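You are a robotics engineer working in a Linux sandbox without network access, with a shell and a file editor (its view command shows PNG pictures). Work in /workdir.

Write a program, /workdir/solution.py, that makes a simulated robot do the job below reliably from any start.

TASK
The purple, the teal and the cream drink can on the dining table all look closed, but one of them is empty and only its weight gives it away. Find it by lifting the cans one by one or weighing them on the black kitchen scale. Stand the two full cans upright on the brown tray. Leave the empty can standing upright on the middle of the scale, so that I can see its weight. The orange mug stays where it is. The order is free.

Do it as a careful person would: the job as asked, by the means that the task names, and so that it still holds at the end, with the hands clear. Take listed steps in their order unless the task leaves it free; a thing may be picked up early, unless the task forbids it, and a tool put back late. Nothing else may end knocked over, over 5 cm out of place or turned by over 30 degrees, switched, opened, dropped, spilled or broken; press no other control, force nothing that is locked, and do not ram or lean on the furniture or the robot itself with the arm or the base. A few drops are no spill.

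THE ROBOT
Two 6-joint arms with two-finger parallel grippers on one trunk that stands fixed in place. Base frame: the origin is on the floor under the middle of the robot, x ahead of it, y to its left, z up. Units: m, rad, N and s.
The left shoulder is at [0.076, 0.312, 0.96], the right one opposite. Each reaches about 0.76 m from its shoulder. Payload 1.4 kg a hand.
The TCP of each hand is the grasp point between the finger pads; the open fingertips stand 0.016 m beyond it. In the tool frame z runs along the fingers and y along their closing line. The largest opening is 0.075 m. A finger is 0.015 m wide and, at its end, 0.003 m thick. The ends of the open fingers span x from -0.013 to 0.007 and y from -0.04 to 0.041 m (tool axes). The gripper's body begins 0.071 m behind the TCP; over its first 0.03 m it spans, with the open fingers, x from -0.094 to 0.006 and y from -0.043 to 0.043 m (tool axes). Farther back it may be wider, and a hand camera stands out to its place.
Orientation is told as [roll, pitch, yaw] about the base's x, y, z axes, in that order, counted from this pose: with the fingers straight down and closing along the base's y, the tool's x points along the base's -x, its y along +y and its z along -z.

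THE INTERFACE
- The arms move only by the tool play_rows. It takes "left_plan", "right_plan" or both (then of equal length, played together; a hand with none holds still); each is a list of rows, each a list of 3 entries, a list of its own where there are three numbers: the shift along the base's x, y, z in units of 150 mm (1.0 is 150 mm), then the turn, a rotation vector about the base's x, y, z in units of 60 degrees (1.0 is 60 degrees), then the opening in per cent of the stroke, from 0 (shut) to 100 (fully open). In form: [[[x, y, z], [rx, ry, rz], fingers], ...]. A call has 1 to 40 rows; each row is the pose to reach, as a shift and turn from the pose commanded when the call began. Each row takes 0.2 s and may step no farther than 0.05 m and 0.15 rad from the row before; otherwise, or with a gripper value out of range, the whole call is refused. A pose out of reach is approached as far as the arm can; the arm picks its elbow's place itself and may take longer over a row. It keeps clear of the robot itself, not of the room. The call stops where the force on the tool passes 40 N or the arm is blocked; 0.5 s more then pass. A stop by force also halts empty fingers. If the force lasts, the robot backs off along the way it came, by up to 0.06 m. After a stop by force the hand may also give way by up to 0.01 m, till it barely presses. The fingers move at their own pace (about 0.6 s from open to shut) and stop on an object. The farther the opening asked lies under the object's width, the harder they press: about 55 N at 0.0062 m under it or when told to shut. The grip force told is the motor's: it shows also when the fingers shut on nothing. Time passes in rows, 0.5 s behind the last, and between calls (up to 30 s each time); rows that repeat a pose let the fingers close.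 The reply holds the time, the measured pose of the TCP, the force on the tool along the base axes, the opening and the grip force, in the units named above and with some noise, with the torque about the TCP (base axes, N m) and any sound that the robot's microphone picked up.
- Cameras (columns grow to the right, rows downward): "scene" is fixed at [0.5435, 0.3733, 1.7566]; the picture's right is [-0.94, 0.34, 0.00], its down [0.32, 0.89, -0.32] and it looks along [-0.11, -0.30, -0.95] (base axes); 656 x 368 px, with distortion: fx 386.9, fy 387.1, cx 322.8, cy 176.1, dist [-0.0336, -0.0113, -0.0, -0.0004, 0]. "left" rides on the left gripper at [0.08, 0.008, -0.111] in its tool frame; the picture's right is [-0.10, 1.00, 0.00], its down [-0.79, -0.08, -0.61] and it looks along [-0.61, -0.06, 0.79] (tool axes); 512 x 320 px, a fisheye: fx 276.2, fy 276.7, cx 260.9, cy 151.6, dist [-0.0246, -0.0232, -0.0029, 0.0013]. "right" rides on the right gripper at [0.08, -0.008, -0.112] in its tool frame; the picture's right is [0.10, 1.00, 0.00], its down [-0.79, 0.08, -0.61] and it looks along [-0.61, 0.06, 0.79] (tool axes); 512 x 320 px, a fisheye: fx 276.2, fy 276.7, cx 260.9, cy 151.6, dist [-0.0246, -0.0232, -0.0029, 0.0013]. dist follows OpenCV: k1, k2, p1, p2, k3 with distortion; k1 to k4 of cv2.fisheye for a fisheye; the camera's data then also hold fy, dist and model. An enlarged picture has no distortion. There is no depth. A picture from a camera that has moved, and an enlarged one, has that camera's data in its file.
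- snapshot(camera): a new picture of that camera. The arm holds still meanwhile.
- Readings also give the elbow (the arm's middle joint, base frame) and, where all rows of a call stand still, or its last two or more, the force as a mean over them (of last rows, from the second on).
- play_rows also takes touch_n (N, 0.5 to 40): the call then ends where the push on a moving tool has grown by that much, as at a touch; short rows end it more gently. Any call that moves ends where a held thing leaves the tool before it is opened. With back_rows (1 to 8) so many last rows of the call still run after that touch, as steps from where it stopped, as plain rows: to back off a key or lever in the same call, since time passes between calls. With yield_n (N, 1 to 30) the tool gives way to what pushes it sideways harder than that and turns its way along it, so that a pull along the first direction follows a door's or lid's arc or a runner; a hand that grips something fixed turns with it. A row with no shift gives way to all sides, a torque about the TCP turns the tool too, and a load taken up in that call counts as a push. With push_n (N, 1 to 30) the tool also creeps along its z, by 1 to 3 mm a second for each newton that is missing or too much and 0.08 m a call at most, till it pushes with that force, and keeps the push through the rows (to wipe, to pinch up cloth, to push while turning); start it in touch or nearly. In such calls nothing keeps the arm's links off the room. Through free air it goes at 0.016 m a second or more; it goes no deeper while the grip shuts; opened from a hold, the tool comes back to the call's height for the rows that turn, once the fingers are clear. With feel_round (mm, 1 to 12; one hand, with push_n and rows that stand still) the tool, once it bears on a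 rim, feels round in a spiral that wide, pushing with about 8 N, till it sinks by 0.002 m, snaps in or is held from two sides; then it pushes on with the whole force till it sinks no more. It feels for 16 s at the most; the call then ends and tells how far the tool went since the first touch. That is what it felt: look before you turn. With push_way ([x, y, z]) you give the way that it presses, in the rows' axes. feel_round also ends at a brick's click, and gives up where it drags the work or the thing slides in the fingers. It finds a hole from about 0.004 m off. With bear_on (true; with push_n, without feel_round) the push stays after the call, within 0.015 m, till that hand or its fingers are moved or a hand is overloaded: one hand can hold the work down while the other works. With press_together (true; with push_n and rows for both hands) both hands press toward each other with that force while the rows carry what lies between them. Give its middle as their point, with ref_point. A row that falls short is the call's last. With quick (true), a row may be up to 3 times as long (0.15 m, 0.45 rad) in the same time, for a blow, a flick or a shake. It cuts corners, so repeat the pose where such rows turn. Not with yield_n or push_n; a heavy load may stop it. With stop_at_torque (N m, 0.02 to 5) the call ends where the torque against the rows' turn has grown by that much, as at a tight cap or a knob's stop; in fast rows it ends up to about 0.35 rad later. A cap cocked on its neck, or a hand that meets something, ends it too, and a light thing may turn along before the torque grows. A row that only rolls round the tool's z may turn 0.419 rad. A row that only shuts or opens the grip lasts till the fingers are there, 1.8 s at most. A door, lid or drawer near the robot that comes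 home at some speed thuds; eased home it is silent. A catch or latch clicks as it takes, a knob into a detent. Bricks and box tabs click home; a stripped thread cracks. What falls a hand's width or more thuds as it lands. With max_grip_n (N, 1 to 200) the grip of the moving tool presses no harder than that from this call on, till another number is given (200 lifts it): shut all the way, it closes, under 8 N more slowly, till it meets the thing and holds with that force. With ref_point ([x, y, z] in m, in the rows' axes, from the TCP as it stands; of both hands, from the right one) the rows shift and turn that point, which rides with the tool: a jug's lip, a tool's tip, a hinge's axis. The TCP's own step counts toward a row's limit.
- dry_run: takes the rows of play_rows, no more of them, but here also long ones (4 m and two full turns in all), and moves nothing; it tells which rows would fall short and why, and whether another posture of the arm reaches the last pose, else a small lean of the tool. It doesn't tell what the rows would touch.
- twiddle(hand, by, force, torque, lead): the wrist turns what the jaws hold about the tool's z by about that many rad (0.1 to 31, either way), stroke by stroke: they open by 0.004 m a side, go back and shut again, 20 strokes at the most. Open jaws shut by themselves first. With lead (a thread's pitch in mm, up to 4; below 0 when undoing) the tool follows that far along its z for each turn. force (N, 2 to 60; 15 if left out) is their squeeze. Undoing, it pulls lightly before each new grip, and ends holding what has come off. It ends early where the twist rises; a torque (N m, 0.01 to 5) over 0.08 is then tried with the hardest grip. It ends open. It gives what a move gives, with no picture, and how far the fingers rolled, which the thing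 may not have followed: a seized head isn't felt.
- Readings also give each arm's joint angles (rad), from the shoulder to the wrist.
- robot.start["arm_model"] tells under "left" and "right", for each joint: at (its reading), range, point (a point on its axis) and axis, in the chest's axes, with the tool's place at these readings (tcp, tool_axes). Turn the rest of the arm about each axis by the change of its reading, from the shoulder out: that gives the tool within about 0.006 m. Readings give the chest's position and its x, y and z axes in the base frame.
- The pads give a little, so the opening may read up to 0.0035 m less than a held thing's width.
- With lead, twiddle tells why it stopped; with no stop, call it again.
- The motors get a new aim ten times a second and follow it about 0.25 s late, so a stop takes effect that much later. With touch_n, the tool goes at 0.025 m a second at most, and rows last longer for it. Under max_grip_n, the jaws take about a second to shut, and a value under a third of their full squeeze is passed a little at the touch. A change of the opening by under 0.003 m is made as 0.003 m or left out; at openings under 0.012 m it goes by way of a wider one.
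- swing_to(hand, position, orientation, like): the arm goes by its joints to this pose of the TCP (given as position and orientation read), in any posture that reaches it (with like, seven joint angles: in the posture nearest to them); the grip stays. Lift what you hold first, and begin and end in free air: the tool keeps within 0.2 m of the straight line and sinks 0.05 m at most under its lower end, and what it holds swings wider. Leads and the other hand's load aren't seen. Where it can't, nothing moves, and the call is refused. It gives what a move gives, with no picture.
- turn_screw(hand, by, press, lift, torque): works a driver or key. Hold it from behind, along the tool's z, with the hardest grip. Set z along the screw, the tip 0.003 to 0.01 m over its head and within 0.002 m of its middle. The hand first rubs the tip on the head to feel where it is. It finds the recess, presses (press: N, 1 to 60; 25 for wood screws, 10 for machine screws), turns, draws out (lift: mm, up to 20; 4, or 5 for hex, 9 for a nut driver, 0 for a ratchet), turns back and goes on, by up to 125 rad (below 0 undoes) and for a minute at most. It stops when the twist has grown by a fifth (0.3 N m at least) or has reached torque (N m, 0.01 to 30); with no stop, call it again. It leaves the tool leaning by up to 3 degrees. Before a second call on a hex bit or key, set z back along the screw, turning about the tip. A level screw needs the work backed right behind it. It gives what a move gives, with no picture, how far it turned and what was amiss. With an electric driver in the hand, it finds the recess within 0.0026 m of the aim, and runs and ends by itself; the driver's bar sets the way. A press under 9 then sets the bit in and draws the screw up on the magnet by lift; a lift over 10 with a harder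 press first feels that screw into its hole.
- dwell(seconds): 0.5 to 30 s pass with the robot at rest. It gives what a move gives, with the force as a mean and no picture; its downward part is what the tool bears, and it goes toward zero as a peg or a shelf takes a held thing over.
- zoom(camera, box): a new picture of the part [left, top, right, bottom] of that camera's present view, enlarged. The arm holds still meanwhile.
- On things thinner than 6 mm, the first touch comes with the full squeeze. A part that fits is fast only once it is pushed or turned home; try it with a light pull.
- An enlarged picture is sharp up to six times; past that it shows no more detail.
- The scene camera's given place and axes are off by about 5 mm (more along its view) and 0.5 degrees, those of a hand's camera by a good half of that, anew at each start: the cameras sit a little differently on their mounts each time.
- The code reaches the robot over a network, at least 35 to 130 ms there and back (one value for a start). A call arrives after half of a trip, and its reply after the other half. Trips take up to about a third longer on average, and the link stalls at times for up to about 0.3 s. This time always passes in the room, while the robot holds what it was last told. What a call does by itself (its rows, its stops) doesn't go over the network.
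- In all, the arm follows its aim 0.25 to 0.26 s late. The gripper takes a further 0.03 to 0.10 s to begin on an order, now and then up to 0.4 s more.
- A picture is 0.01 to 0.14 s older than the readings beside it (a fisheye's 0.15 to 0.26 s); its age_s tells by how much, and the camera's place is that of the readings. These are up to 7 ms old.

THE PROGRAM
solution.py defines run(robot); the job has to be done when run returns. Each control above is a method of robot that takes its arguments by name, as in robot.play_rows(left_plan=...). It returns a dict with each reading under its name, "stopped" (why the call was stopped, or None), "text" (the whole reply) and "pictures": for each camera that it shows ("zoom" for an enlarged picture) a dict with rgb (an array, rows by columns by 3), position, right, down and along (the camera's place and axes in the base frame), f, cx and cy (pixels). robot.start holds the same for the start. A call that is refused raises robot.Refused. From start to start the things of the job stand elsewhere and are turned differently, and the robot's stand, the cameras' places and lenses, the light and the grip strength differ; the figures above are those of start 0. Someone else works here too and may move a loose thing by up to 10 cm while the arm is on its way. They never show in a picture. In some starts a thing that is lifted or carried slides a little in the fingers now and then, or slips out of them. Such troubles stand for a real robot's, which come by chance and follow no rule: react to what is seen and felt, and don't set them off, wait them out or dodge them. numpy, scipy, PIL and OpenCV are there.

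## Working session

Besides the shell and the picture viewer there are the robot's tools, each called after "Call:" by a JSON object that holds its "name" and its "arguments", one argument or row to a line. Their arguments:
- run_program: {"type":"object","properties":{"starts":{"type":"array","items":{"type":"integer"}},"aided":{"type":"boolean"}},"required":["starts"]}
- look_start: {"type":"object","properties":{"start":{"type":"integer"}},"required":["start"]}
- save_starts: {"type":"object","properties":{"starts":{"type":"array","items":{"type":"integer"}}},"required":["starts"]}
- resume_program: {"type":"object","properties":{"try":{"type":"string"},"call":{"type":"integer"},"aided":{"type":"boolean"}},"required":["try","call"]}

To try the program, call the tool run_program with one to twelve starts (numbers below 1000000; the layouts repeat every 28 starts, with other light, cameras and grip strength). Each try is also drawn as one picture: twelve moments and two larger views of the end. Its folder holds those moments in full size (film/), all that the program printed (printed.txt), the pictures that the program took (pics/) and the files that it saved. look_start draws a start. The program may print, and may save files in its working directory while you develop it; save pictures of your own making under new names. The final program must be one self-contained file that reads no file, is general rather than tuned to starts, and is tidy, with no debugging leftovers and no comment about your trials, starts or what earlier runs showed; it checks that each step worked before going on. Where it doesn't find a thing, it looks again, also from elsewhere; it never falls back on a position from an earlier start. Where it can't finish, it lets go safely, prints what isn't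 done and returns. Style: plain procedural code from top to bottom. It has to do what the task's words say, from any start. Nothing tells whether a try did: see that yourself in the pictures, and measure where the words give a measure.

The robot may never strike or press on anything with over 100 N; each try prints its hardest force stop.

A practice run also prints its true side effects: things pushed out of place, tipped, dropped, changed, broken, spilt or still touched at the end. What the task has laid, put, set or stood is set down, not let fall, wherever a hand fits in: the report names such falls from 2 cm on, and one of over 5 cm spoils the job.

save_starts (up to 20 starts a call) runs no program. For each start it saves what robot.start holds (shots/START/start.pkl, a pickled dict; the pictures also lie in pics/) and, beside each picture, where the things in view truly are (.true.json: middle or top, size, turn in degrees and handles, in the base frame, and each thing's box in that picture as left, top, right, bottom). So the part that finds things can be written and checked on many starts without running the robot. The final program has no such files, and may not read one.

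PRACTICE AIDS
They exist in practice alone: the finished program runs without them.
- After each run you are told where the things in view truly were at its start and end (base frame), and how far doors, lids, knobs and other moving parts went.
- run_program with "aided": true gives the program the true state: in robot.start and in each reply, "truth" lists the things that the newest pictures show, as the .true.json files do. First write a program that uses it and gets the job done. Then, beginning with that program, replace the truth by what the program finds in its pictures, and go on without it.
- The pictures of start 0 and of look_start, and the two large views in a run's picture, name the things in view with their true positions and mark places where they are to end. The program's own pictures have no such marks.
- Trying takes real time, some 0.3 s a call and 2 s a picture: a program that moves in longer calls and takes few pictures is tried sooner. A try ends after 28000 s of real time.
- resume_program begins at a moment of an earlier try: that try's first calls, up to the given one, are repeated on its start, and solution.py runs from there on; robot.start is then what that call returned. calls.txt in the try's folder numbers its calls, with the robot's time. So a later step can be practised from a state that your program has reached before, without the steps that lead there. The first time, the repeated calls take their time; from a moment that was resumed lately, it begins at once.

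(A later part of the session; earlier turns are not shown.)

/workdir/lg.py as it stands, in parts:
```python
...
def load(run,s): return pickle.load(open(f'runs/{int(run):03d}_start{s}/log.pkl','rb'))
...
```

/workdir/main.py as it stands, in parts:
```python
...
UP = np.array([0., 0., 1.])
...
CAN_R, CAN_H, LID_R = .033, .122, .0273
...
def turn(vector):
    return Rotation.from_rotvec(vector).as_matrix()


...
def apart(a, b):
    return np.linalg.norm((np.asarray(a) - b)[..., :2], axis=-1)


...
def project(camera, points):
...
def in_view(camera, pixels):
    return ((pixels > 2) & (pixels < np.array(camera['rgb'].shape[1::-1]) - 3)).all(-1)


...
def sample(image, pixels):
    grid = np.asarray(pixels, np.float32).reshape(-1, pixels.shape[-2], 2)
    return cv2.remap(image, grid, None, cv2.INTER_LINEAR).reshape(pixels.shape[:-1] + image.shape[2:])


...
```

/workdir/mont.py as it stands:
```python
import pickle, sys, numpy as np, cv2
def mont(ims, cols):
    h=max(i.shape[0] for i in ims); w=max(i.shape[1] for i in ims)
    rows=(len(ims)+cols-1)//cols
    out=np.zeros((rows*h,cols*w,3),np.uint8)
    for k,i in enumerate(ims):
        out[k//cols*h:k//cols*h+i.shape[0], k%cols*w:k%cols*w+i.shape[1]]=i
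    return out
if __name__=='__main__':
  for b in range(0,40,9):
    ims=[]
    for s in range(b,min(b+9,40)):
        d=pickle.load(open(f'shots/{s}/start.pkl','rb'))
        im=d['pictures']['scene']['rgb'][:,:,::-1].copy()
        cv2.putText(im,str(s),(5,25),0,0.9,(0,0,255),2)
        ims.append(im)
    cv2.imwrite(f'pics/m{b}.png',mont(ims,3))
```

View /workdir/runs/007_start8/film.png

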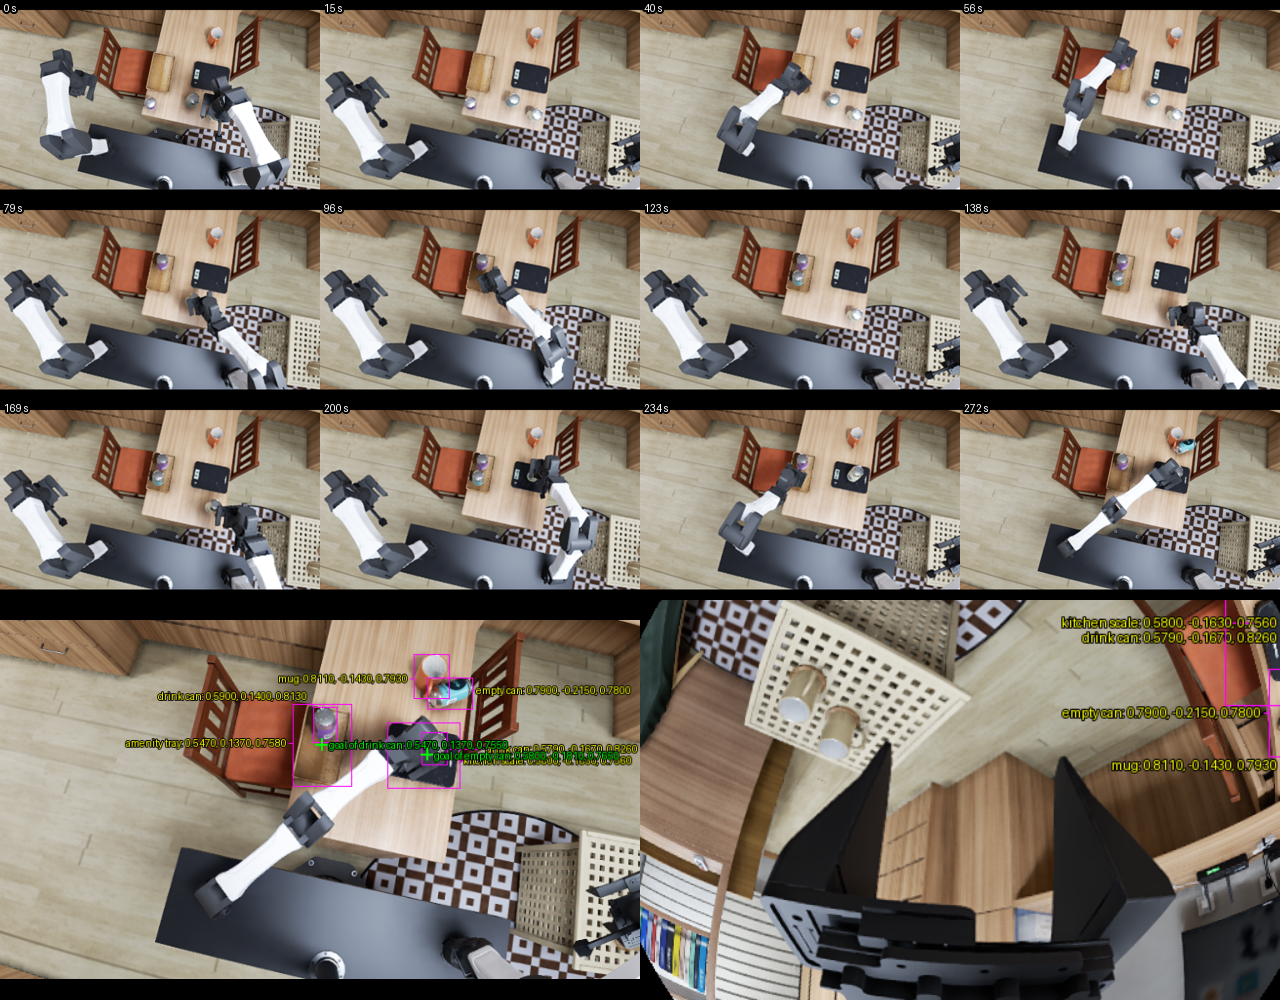

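```bash
cd /workdir && python lg.py 7 1 boxes setback | tail -7; python lg.py 7 3 can setback boxes | tail -10;  python lg.py 7 9 -sighted -can -boxes | grep -B7 -A3 STOP | grep -A9 -B9 blocked | cut -c1-150; python lg.py 7 5 sight setback plans | grep -B3 -A2 setback;  for s in 1 3 4 5 6 7 9; do python lg.py 7 $s reading | cut -c1-80 | sed -n 1p; done
cat > sl.py <<'E'
from lg import *
from main import *
for s in sys.argv[2:]:
    L=load(sys.argv[1],s); o=''; first=None
    for i,e in enumerate(L):
        if e[0]=='note' and e[1][0]=='at grip': print(o) if o else 0; o=f'{s} '; first=None
        if e[0]=='note' and e[1][0]=='inhand':
            _,h,(p,R),exp,cam=e[1]; T=[x for x in L[i-1][2]['truth'] if x['name'].endswith(' can')]
            if not T: o+=' | -'; continue
            x=min(T,key=lambda x:apart(x['centre'],p)); d=np.array(x['centre'])-(p+R@exp+.061*UP)
            if first is None: first=d; o+=x['name'][0]
            o+=' |%3.0f %3.0f t%2.0f'%(apart(d,first)*1e3,(d-first)[2]*1e3,x['tilt'])
        if e[0]=='play_rows' and e[2]['stopped']: o+=' STOP'
    print(o)
E
python sl.py 7 1 3 4 5 6 7 8 9
```

```text
174 boxes 0.79 [ 0.63  -0.158] 90 0.83 [0.706 0.116] 3
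218 boxes 0.82 [ 0.246 -0.118] 90 0.81 [ 0.254 -0.184] 90
218 setback the scale and the tray were not both seen
219 boxes 0.82 [ 0.246 -0.118] 90 0.81 [ 0.254 -0.184] 90
219 setback the scale and the tray were not both seen
220 boxes 0.82 [ 0.246 -0.118] 90 0.81 [ 0.254 -0.184] 90
220 setback the scale and the tray were not both seen
253 setback only 2 standing cans were seen
254 boxes 0.90 [ 0.628 -0.108] 90 0.81 [0.66  0.154] 0
255 can 0.80 0.87 [ 0.629 -0.118  0.765]
256 can 0.73 0.73 [0.703 0.154 0.755]
257 can 0.59 0.42 [ 0.64  -0.37   0.747]
258 can 0.51 0.11 [ 0.635 -0.246  0.747]
259 can 0.45 0.33 [ 0.861 -0.078  0.747]
260 can 0.39 0.09 [ 0.682 -0.     0.765]
261 can 0.28 0.07 [0.652 0.19  0.755]
261 setback only 2 standing cans were seen
23 spot [0.747 0.145 0.755] 0.011 [2.07]
23 route room 0.035
25 carried   -2    1   -3
27 carried   -1    1   -1
29 carried    1    1   -1
31 carried    1    2   -2
33 carried   -6    2  -11
35 STOP stopped in row 1 (left hand): the arm was blocked; the commanded pose is now the measured one
35 setback the left arm stopped in row 1 (left hand): the arm was blocked; the commanded pose is now the measured one
36 released   17   -4   38
44 plans right scale t45 y53 m30 | left tray t50 y-13 m18
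10 plans left tray t50 y-28 m29 | left tray t50 y-56 m29 | left tray t45 y-64 m23
15 sight left 0.48    6   48   -6 /  4.5  -1.2   3.9
15 setback the can is not where it was seen
25 plans left tray t50 y-52 m29 | left tray t45 y-66 m21 | left tray t45 y-64 m23
30 sight left 0.89   -4    1   -7 /  1.9   2.8  -0.2
178 reading [np.float32(0.66513675), np.int64(3)]
208 reading [np.float32(0.6086948), np.int64(3)]
92 reading [np.float32(0.6745803), np.int64(3)]
114 reading [np.float32(0.6201655), np.int64(3)]
115 reading [np.float32(0.66406107), np.int64(3)]
263 reading [np.float32(0.65926206), np.int64(3)]
87 reading [np.float32(0.6168087), np.int64(3)]
1 d |  0   0 t 0 |  1  -1 t 2 |  3  -1 t 1 |  4  -0 t 1 |  4   1 t 1 |  3  -0 t 1 |  3  -0 t 1 |  2  -0 t 0
1 d |  0   0 t 0 |  4  -3 t 1 |  2  -2 t 1 |  3  -1 t 1 |  1  -1 t 1 |  1  -0 t 1 |  1  -1 t 1 |  3  -0 t 0
1 d |  0   0 t 0 |  0  -2 t 1 |  1  -1 t 1 |  3  -2 t 1 |  2  -2 t 2 |  3  -3 t 1 |  6  -5 t 2 |  8  -2 t 0
1 e |  0   0 t 0 |  1   0 t 1 |  2  -0 t 0 |  1  -0 t 1 |  1  -0 t 1 |  1  -0 t 1 |  2  -1 t 0 |  2   0 t 0
1 d |  0   0 t 0 |  2  -2 t 1 |  0  -2 t 1 |  1   0 t 1 |  1   1 t 2 |  2   2 t 1 |  4   2 t 1 |  5   3 t 1
3 d |  0   0 t 0 |  2  -1 t 1 |  2  -1 t 0 |  2  -2 t 0 |  1  -5 t 1 |  3  -5 t 1 |  4  -3 t 1 |  3  -2 t 0
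3 d |  0   0 t 0 |  2  -4 t 1 |  1  -3 t 1 |  1  -2 t 1 |  2  -3 t 2 |  2  -1 t 2 |  2  -2 t 3 |  4   0 t 0
3 d |  0   0 t 0 |  4  -1 t 0 |  2  -1 t 1 STOP
3 d |  0   0 t 0 |  2  -2 t 2 |  2  -1 t 0 |  1  -2 t 0 |  0  -4 t 0 |  0  -6 t 0 |  1  -7 t 0 |  3  -7 t 0
3 e |  0   0 t 0 |  2  -0 t 1 |  1   0 t 0 |  1   0 t 1 |  1   0 t 0 |  3  -4 t 1 |  5  -3 t 2 |  3  -2 t 1
3 d |  0   0 t 0 |  2  -3 t 1 |  1   0 t 1 |  1  -1 t 2 |  0  -1 t 1 |  2  -5 t 2 |  2  -5 t 1 |  3  -3 t 1
4 d |  0   0 t 0 |  1  -1 t 1 |  1  -1 t 1 |  2  -3 t 1 |  4  -3 t 2 |  2  -4 t 1 |  1  -5 t 2 |  5  -6 t 0
4 e |  0   0 t 0 |  2  -1 t 2 |  1  -1 t 1 |  1   0 t 0 |  1  -0 t 1 |  1  -0 t 1 |  1  -1 t 1 |  2  -1 t 0
4 d |  0   0 t 0 |  1  -1 t 0 |  0  -2 t 0 |  3   0 t 1 |  4   2 t 1 |  5   2 t 1 |  6   3 t 1 |  3   4 t 0
5 d |  0   0 t 0 |  1  -1 t 0 |  1  -1 t 0 |  4   0 t 1 |  4   1 t 1 |  5   1 t 1 |  6   2 t 1 |  5   3 t 0
5 e |  0   0 t 0 |  2   0 t 0 |  2   1 t 0 |  3   2 t 0 |  5   3 t 0 |  6   5 t 1 |  7   7 t 1 |  7   7 t 1
5 d |  0   0 t 0 |  2  -2 t 1 |  3  -3 t 1 |  5   0 t 2 |  6   1 t 2 |  6   3 t 3 |  7   4 t 2 |  5   6 t 1
5 d |  0   0 t 0 |  2  -3 t 1 |  1  -2 t 1 |  4  -4 t 2 |  6  -6 t 2 |  6  -6 t 1 |  5  -7 t 1 |  5  -6 t 0
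5 d |  0   0 t 0 |  2  -2 t 0 |  3  -2 t 1 |  5  -1 t 1 |  6   1 t 1 |  6   4 t 1 |  9   4 t 1 |  8   6 t 1
5 d |  0   0 t 0 |  1  -3 t 2 |  1  -3 t 0 |  4  -4 t 1 |  6  -5 t 1 |  7  -6 t 1 |  7  -6 t 0 |  7  -6 t 0
5 d |  0   0 t 0 |  1  -2 t 0 |  0  -3 t 0 |  4  -1 t 1 |  3  -0 t 1 |  5   2 t 2 |  8   4 t 2 |  8   5 t 1
6 d |  0   0 t 0 STOP
6 d |  0   0 t 0 |  2  -3 t 1 |  1  -3 t 2 |  1  -2 t 2 |  2  -7 t 2 |  2  -7 t 1 |  3  -6 t 2 |  4  -4 t 2
6 e |  0   0 t 0 |  1  -0 t 1 |  1  -0 t 1 |  2   1 t 0 |  1  -0 t 1 |  4   1 t 1 |  5   1 t 0 |  3   1 t 0
6 d |  0   0 t 0 |  1  -2 t 0 |  2  -3 t 1 |  4  -2 t 2 |  4   1 t 2 |  3  -1 t 2 |  4   0 t 2 |  3   2 t 2
7 d |  0   0 t 0 |  4  -2 t 1 |  3  -2 t 1 |  2  -1 t 1 |  2  -2 t 1 |  0  -4 t 0 |  2  -5 t 1 |  2  -4 t 0
7 e |  0   0 t 0 |  2  -1 t 2 |  1   0 t 0 |  3  -1 t 1 |  2  -2 t 0 |  1  -2 t 1 |  1  -1 t 0 |  2   0 t 0
7 e |  0   0 t 0 |  3   1 t 3 |  2  -0 t 1 |  0   0 t 1 |  0  -0 t 1 |  1  -1 t 0 |  3  -3 t 0 |  4  -2 t 0
7 d |  0   0 t 0 |  3  -1 t 0 |  1  -1 t 2 |  2  -1 t 2 |  2  -3 t 1 |  1  -3 t 1 |  2  -2 t 2 |  1   0 t 0
7 e |  0   0 t 0 |  3   1 t 2 |  3  -1 t 1 |  3   1 t 2 |  3   2 t 2 |  1   2 t 3 |  1   2 t 2 |  1   4 t 2
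7 e |  0   0 t 0 |  2  -1 t 1 |  1  -0 t 0 |  5  -0 t 1 |  5   1 t 1 |  3   0 t 0 |  3   0 t 1 |  3   1 t 0
7 d |  0   0 t 0 |  2  -2 t 0 |  1  -2 t 1 |  2  -1 t 2 |  1  -2 t 1 |  3  -1 t 3 |  3  -1 t 3 |  3  -0 t 1
8 d |  0   0 t 0 |  0  -1 t 0 |  0  -1 t 0 |  2  -1 t 1 |  3  -1 t 1 |  4   0 t 1 |  5  -1 t 1 |  3  -0 t 1
8 e |  0   0 t 1 |  4  -0 t 3 |  1   0 t 0 |  1   1 t 1 |  2   1 t 0 |  2   1 t 1 |  3   2 t 1 |  2   4 t 1
8 d |  0   0 t 0 |  2  -0 t 1 |  2  -1 t 1 STOP
8 d |  0   0 t 0 |  1  -1 t 1 |  1  -1 t 1 |  2   1 t 2 |  3   0 t 1 |  3   1 t 1 |  4   1 t 1 |  3   2 t 0
8 e |  0   0 t 1 |  2  -1 t 1 |  2  -0 t 0 |  3  -0 t 0 |  2  -1 t 1 |  3   0 t 1 |  7  -7 t 2 | 17  71 t11 STOP STOP
9 d |  0   0 t 0 |  3  -2 t 1 |  3  -2 t 1 |  1  -4 t 1 |  1  -8 t 1 |  2 -10 t 1 | 30  33 t 4 STOP
9 e |  0   0 t 0 |  2  -0 t 0 |  2   0 t 0 |  3  -1 t 0 |  3  -1 t 0 |  5  -1 t 1 |  6   0 t 0 |  5   1 t 1
9 d |  0   0 t 0 |  3  -1 t 0 |  3  -1 t 1 |  3  -1 t 3 |  3  -1 t 2 |  3  -1 t 2 |  5   1 t 2 |  3  -1 t 1
```

```bash
cd /workdir && python fr.py 7 9 | sed -n 12,22p | cut -c1-170; python - <<'E'
import cv2
from lg import *
from main import *
from mont import mont
L=[e for e in load(7,9) if e[0]!='note']
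for n in (31,33,35,36): r=L[n][2]; print(n,r['left_position'],r['left_orientation'],r['left_joint angles'],r['left_force'],r['time_s'],np.round(L[n][1]['left_plan'][-1][0],3),len(L[n][1]['left_plan']))
print(L[34][2]['truth'])
ims=[L[n][2]['pictures']['left']['rgb'][::-1,::-1,::-1] for n in (20,32,34)]
L=load(7,3); ims.append([e[2] for e in L if e[0]=='snapshot' and e[1]['camera']=='scene'][-1]['pictures']['scene']['rgb'][:,:,::-1])
L=load(7,1); ims.append([e[2] for e in L if e[0]=='snapshot' and e[1]['camera']=='scene'][-1]['pictures']['scene']['rgb'][:,:,::-1])
L=load(7,8); v=[e[1] for e in L if e[0]=='note' and e[1][0]=='reading'][0]; ims.append(np.hstack([v[1][:,:,::-1],cv2.cvtColor(np.uint8(v[2]),8)]))
cv2.imwrite('pics/a.png',mont(ims,3))
E
```

```text
 19 l lag [ -0.2   0.2  -0.2  -0.4  -0.0  -0.1] dq [ -0.1   0.0  -0.2  -0.2  -0.4  -0.0] tau [  0.4   0.0   0.1   0.1  -0.1   0.0] d [  1.8  -1.2   0.8]
 21 l lag [  0.2  -1.2  -1.1  -2.2   1.7   0.1] dq [  0.1  -7.9  -2.1  12.5   0.1   0.2] tau [  0.0   2.0   2.3   1.0  -0.5   0.1] d [ 15.5  -5.2  17.1]
 22 l lag [  0.1  -1.4  -0.9  -2.8   1.6   0.0] dq [  0.3  -2.9  -2.6   2.4   1.2  -0.0] tau [ -0.1   1.9   2.2   0.9  -0.4   0.0] d [ 14.6  -5.5  19.4]
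 23 l lag [ -0.2  -1.1  -0.6  -1.9   0.8   0.1] dq [ -0.1  -1.0   1.3   2.0  -0.8   0.1] tau [  0.6   1.0   0.3   0.0  -0.6   0.1] d [ 10.9  -4.2  13.1]
 25 l lag [ -0.1  -1.6  -0.6  -2.3   1.1  -0.1] dq [  0.1  -2.1   0.2   1.6  -0.0   0.2] tau [  0.1   1.3   1.1   0.4  -0.4   0.1] d [ 11.8  -5.0  16.2]
 27 l lag [ -0.2  -0.5  -1.3  -3.4   0.2  -0.5] dq [ -3.3  23.3 -24.6  -4.2 -10.9  -9.2] tau [ -0.1   0.9   2.7   1.3   0.2  -0.1] d [ 17.8  -6.2  19.2]
 29 l lag [ -0.2  -0.7  -1.3  -3.3   0.1  -0.2] dq [ -1.8  21.0 -31.9   7.3 -10.9  -7.7] tau [ -0.1   1.9   3.5   1.9   0.2  -0.1] d [ 17.7  -6.1  24.5]
 31 l lag [  0.1  -1.1  -1.2  -3.3   0.0  -0.4] dq [  0.3  13.8 -24.5   9.4  -8.8  -5.2] tau [ -0.5   2.4   4.2   2.5   0.3  -0.0] d [ 17.8  -3.1  29.3]
 33 l lag [  0.1  -1.8  -1.4  -4.0  -0.4  -0.2] dq [  0.1  22.7 -42.7  20.8  -8.7  -5.6] tau [ -0.1   2.5   2.3   1.9   0.0   0.1] d [ 20.5  -2.5  42.9]
35 left stopped in row 1 (left hand): the arm was blocked; the commanded pose is now the measured one
 45 r lag [ -0.2  -0.4   0.1   0.4  -0.3   0.1] dq [ -0.1  -0.9   0.4   0.7  -0.7   0.3] tau [ -0.1   0.2  -0.1  -0.4   0.1  -0.0] d [ -1.9   2.1   0.9]
31 [0.6675, 0.1428, 0.8455] [-0.012, -0.955, -0.389] [0.22, 0.906, 0.0, 1.323, -0.035, 1.421, -0.098] [-13.0, 2.7, -1.6] 47.0 [0.528 0.065 0.011] 4
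33 [0.7423, 0.1485, 0.8344] [0.004, -0.932, -0.22] [0.22, 1.408, 0.0, 0.361, 0.442, 1.574, 0.0] [-8.1, 1.7, -2.1] 48.7 [0.516 0.042 0.017] 5
35 [0.7262, 0.1509, 0.7841] [-0.011, -0.827, -0.206] [0.22, 1.51, 0.0, 0.29, 0.515, 1.571, 0.009] [-3.2, 1.4, -2.0] 50.1 [ 0.036 -0.015  0.04 ] 1
36 [0.7455, 0.1465, 0.8199] [-0.014, -0.939, -0.204] [0.22, 1.48, 0.0, 0.278, 0.447, 1.571, 0.009] [-4.1, 0.1, 2.7] 51.8 [0. 0. 0.] 4
[{'name': 'drink can', 'centre': [0.76, 0.139, 0.873], 'size': [0.066, 0.066, 0.122], 'yaw': -47.0, 'tilt': 4, 'foot_top_z': [0.809, 0.937]}, {'name': 'amenity tray', 'centre': [0.73, 0.136, 0.758], 'size': [0.24, 0.14, 0.022], 'yaw': -174.0, 'tilt': 0, 'foot_top_z': [0.747, 0.769]}, {'name': 'drink can', 'centre': [0.431, -0.055, 0.808], 'size': [0.066, 0.066, 0.122], 'yaw': -122.0, 'tilt': 0, 'foot_top_z': [0.747, 0.869]}, {'name': 'empty can', 'centre': [0.326, 0.057, 0.808], 'size': [0.066, 0.066, 0.122], 'yaw': 14.0, 'tilt': 0, 'foot_top_z': [0.747, 0.869]}, {'name': 'kitchen scale pan', 'top': [0.58, -0.131, 0.765], 'size': [0.146, 0.14], 'yaw': 180.0}, {'name': 'mug', 'centre': [0.811, -0.093, 0.793], 'size': [0.119, 0.08, 0.092], 'yaw': 180.0, 'tilt': 0, 'foot_top_z': [0.747, 0.839], 'handles': [[0.759, -0.093, 0.799]]}, {'name': 'kitchen scale tare button', 'centre': [0.525, -0.027, 0.766], 'handles': [[0.525, -0.027, 0.768]], 'moves': 'slides', 'axis': [0.0, 0.0, -1.0], 'now': -0.0, 'shut_open': [0.0, 0.002]}, {'name': 'kitchen scale', 'centre': [0.58, -0.113, 0.756], 'size': [0.17, 0.22, 0.018], 'yaw': 180.0, 'tilt': 0, 'foot_top_z': [0.747, 0.765]}]
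```

View /workdir/pics/a.png

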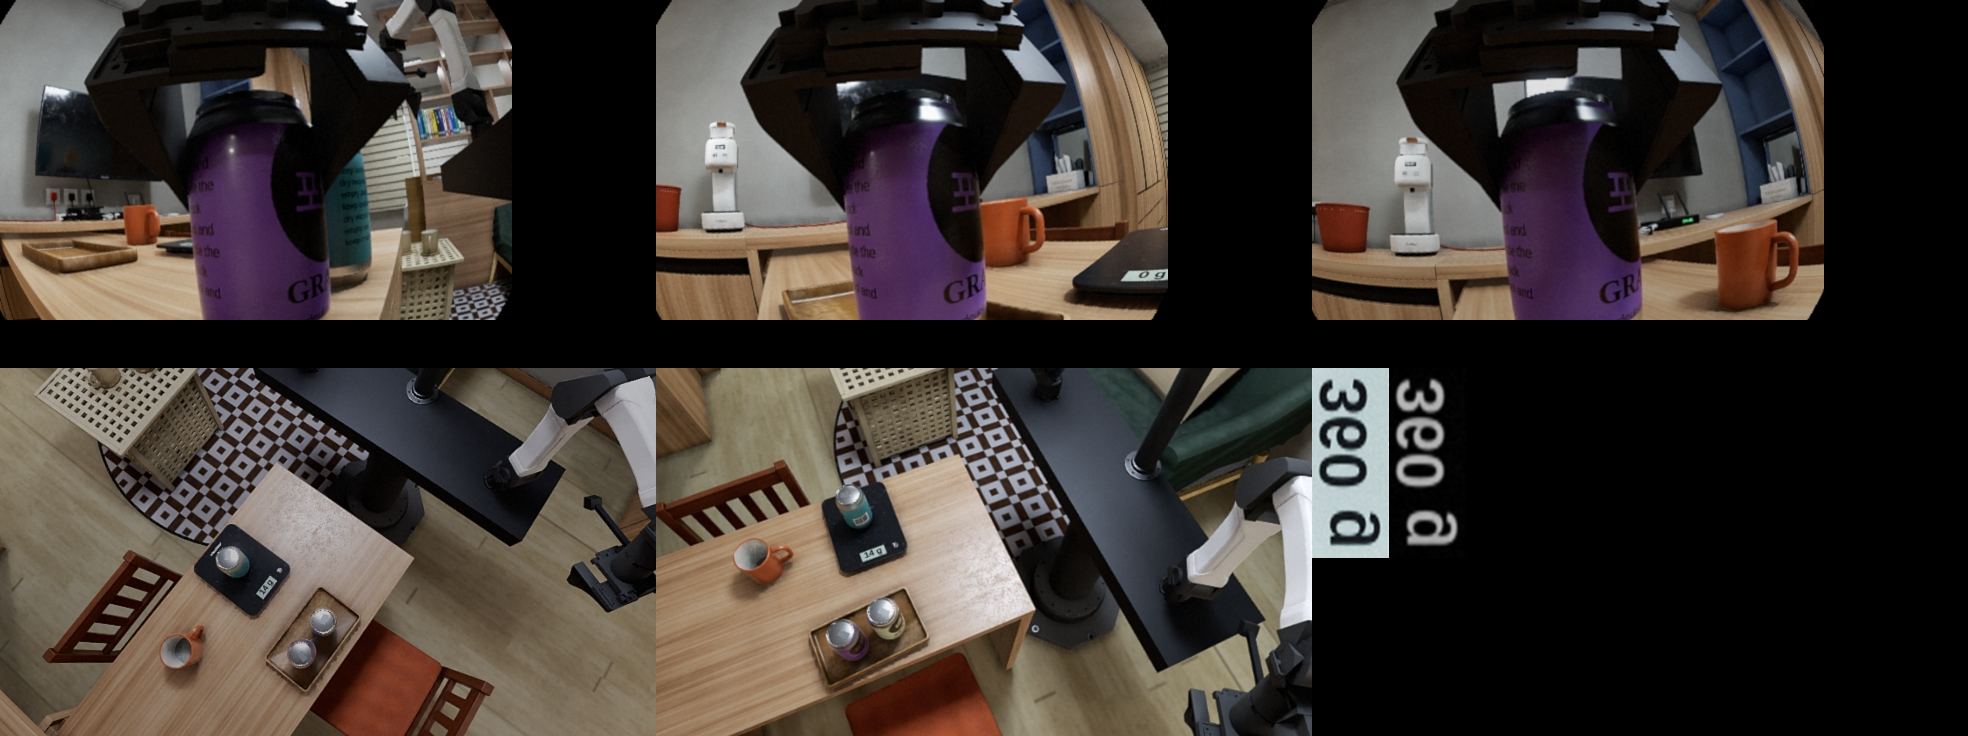

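```bash
cd /workdir && cat > tr.py <<'E'
from lg import *
from main import *
import time
def unwrap(cam,p,R,foot,axis,slides,pitches):
    eye=R.T@(cam['position']-p); toward=eye-foot; toward-=axis*(toward@axis); toward/=np.linalg.norm(toward); side=np.cross(axis,toward)
    a=np.linspace(-.8,.8,45)[None,:,None]; h=np.arange(.02,.12,.001)[:,None,None]
    r=CAN_R-.42*np.maximum(h-.105,0)
    P=foot+h*axis+r*(np.cos(a)*toward+np.sin(a)*side)
    g=cv2.GaussianBlur(np.sqrt(cam['rgb'].astype(np.float32).max(-1)),(0,0),1.2)
    out=[]
    for s in slides:
        for t in pitches:
            uv=project(cam,p+((P-s*axis)@turn([0,t,0]).T)@R.T); im=sample(g,uv); ok=in_view(cam,uv); ok=ok[1:,1:]&ok[:-1,:-1]
            out.append(np.tanh(np.stack([np.diff(im,axis=0)[:,1:],np.diff(im,axis=1)[1:]])*2)*ok)
    return np.array(out)
S=np.arange(-.006,.03,.001); T=np.radians(np.arange(-12,13,3))
for s in sys.argv[2:]:
    L=load(sys.argv[1],s); o=''; first=None
    for i,e in enumerate(L):
        if e[0]=='note' and e[1][0]=='at grip': print(o) if o else 0; o=f'{s} '; first=None
        if e[0]=='note' and e[1][0]=='inhand':
            _,h,(p,R),exp,cam=e[1]; cam=dict(cam,rgb=L[i-1][2]['pictures'][h]['rgb'])
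            if first is None: axis=R.T@UP; first=unwrap(cam,p,R,exp,axis,[0],[0])[0]; continue
            U=unwrap(cam,p,R,exp,axis,S,T); c=(U*first).sum((1,2,3))/np.sqrt((U*U).sum((1,2,3))*(first**2).sum()); k=c.argmax()
            o+=' |%3.0f %3.0f %.2f'%(S[k//len(T)]*1e3,np.degrees(T[k%len(T)]),c[k])
        if e[0]=='play_rows' and e[2]['stopped']: o+=' STOP'
    print(o)
E
time python tr.py 7 1 3 4 5 6 7 8 9
```

```text
1  |  1   0 0.87 |  1   0 0.88 |  0   0 0.84 |  0   0 0.75 |  0   0 0.82 |  1   0 0.72 |  0   0 0.78
1  |  2   0 0.77 |  1   0 0.82 |  1   0 0.73 | -1  -3 0.74 | -1  -3 0.68 |  1   0 0.66 |  0   0 0.76
1  |  0   0 0.90 |  0   0 0.88 |  0   0 0.79 |  0   0 0.61 |  0   0 0.57 |  0   0 0.52 |  1   3 0.56
1  |  0   0 0.90 |  0   0 0.95 |  0   0 0.88 |  0   0 0.75 |  0   0 0.86 |  0   0 0.82 |  0   0 0.53
1  |  1   0 0.91 |  0  -3 0.85 | -1  -3 0.74 |  0  -3 0.79 |  1   0 0.63 |  1   0 0.68 |  0   0 0.63
3  |  0   0 0.75 |  0   0 0.65 |  0   0 0.69 |  0   0 0.67 |  0   0 0.62 |  0   0 0.62 |  0   0 0.75
3  |  3   0 0.55 |  1   0 0.77 | -1  -3 0.83 |  1   0 0.83 |  1   0 0.85 |  1   0 0.79 |  0   0 0.79
3  | -1  -3 0.74 |  0   0 0.70 STOP
3  | -1  -3 0.49 | -1  -3 0.43 | -1  -3 0.75 | -1  -3 0.67 | -1  -3 0.74 | -4  -6 0.56 | -1   0 0.71
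3  | -1   0 0.77 |  0   0 0.86 |  0   0 0.56 |  0   0 0.39 |  9   3 0.29 |  5  -3 0.37 |  5   0 0.39
3  |  2   0 0.65 | -2  -3 0.65 | -1  -3 0.75 |  1   0 0.72 |  3  -3 0.67 |  5  -3 0.62 |  5   0 0.61
4  |  0   0 0.85 |  0   0 0.92 |  0   0 0.83 |  0   0 0.67 |  0   0 0.60 |  0   0 0.58 |  1   0 0.34
4  |  0   0 0.84 |  0   0 0.74 |  0   0 0.83 |  0   0 0.80 |  0   0 0.75 |  0   0 0.72 | -1   0 0.73
4  |  1   0 0.77 |  0   0 0.74 |  1   0 0.69 |  0   0 0.62 |  0   0 0.54 |  0   0 0.57 |  0   0 0.51
5  |  1   0 0.88 | -1  -3 0.84 | -1  -3 0.79 | -1  -3 0.78 | -1  -3 0.63 | -1  -3 0.55 | -1   0 0.74
5  |  0   0 0.83 |  0   0 0.84 |  0   0 0.85 |  0   0 0.76 |  0   0 0.68 | -1   0 0.67 |  0   0 0.54
5  |  1   0 0.73 |  1   0 0.71 | -1  -3 0.61 | -1  -3 0.54 |  0  -3 0.45 | -1  -3 0.40 |  0   0 0.42
5  |  1   0 0.74 |  0  -3 0.77 |  1   0 0.58 |  1   0 0.49 |  4   6 0.47 |  1   0 0.52 |  1   0 0.51
5  |  0   0 0.79 |  0   0 0.86 |  0   0 0.72 |  0   0 0.76 |  0   0 0.54 | -1  -3 0.56 | -1  -3 0.52
5  |  2   3 0.70 |  1   0 0.85 |  1   0 0.70 |  2   3 0.52 |  3   6 0.46 |  2   3 0.51 |  3   6 0.48
5  | -1  -3 0.72 |  1   0 0.73 | -1  -3 0.64 | -4  -9 0.38 | -1  -3 0.48 | -4  -9 0.42 | -2  -3 0.46
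6  STOP
6  |  2   0 0.45 |  2   0 0.52 |  0  -3 0.44 |  5  -3 0.25 |  5  -3 0.20 |  5  -3 0.16 |  7   3 0.19
6  |  0   0 0.59 |  0   0 0.71 |  0   0 0.70 | -2  -3 0.36 |  1   3 0.35 | -1  -3 0.43 |  0   0 0.41
6  | -1  -3 0.77 |  0  -3 0.74 |  1   0 0.72 |  0  -3 0.68 |  0  -3 0.59 |  2  -3 0.59 |  2   0 0.55
7  |  0   0 0.87 |  0   0 0.86 |  0   0 0.86 |  0   0 0.80 |  0   0 0.74 |  0   0 0.69 |  0   0 0.70
7  |  0   0 0.75 |  0   0 0.77 |  0   0 0.71 |  0   0 0.71 |  0   0 0.76 |  0   0 0.79 |  0   0 0.84
7  | -1   0 0.91 |  1   0 0.90 | -2  -3 0.78 |  0   0 0.94 |  0   0 0.75 |  0   0 0.74 |  0   0 0.74
7  | -1  -3 0.71 |  1   0 0.72 |  1   0 0.70 |  0  -3 0.72 |  1   0 0.68 | -1  -3 0.75 |  0   0 0.74
7  | -1   3 0.78 |  1   0 0.87 |  0  -3 0.67 |  0  -3 0.67 |  0  -3 0.69 |  0  -3 0.67 |  0   0 0.70
7  |  0   0 0.83 |  0   0 0.82 |  0   0 0.56 |  0   0 0.79 |  0   0 0.77 |  0   0 0.75 |  0   0 0.62
7  |  1   0 0.76 |  0  -3 0.75 |  0  -3 0.71 |  0  -3 0.71 |  0  -3 0.64 |  0  -3 0.62 | -1  -3 0.52
8  |  1   0 0.87 |  1   0 0.84 |  3   0 0.63 |  4   3 0.56 |  2   0 0.48 |  4   3 0.41 |  3   3 0.38
8  |  0   0 0.72 |  0   0 0.80 |  0   0 0.74 |  0   0 0.73 |  0   0 0.75 |  0   0 0.69 | -1   0 0.67
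8  |  0   0 0.85 |  0   0 0.75 STOP
8  |  1   0 0.85 | -1  -3 0.86 | -1  -3 0.85 |  1   0 0.84 | -1  -3 0.78 | -1  -3 0.76 |  0   0 0.88
8  |  0   0 0.93 |  1   3 0.82 |  0   0 0.82 |  0   0 0.75 |  1   3 0.81 |  5   3 0.77 |  1 -12 0.14 STOP STOP
9  |  0   0 0.86 |  0   0 0.83 |  0   0 0.75 | -1  -3 0.61 | -1  -3 0.57 |  4   0 0.51 STOP
9  |  0   0 0.84 |  0   0 0.82 |  0   0 0.83 |  0   0 0.71 |  0   0 0.46 |  0   0 0.64 | -1   0 0.37
9  |  0  -3 0.80 |  0  -3 0.76 |  0  -3 0.78 |  0  -3 0.73 |  0  -3 0.45 | -5  -6 0.59 |  0   0 0.62
real	0m28.844s
user	0m28.891s
sys	0m0.148s
```

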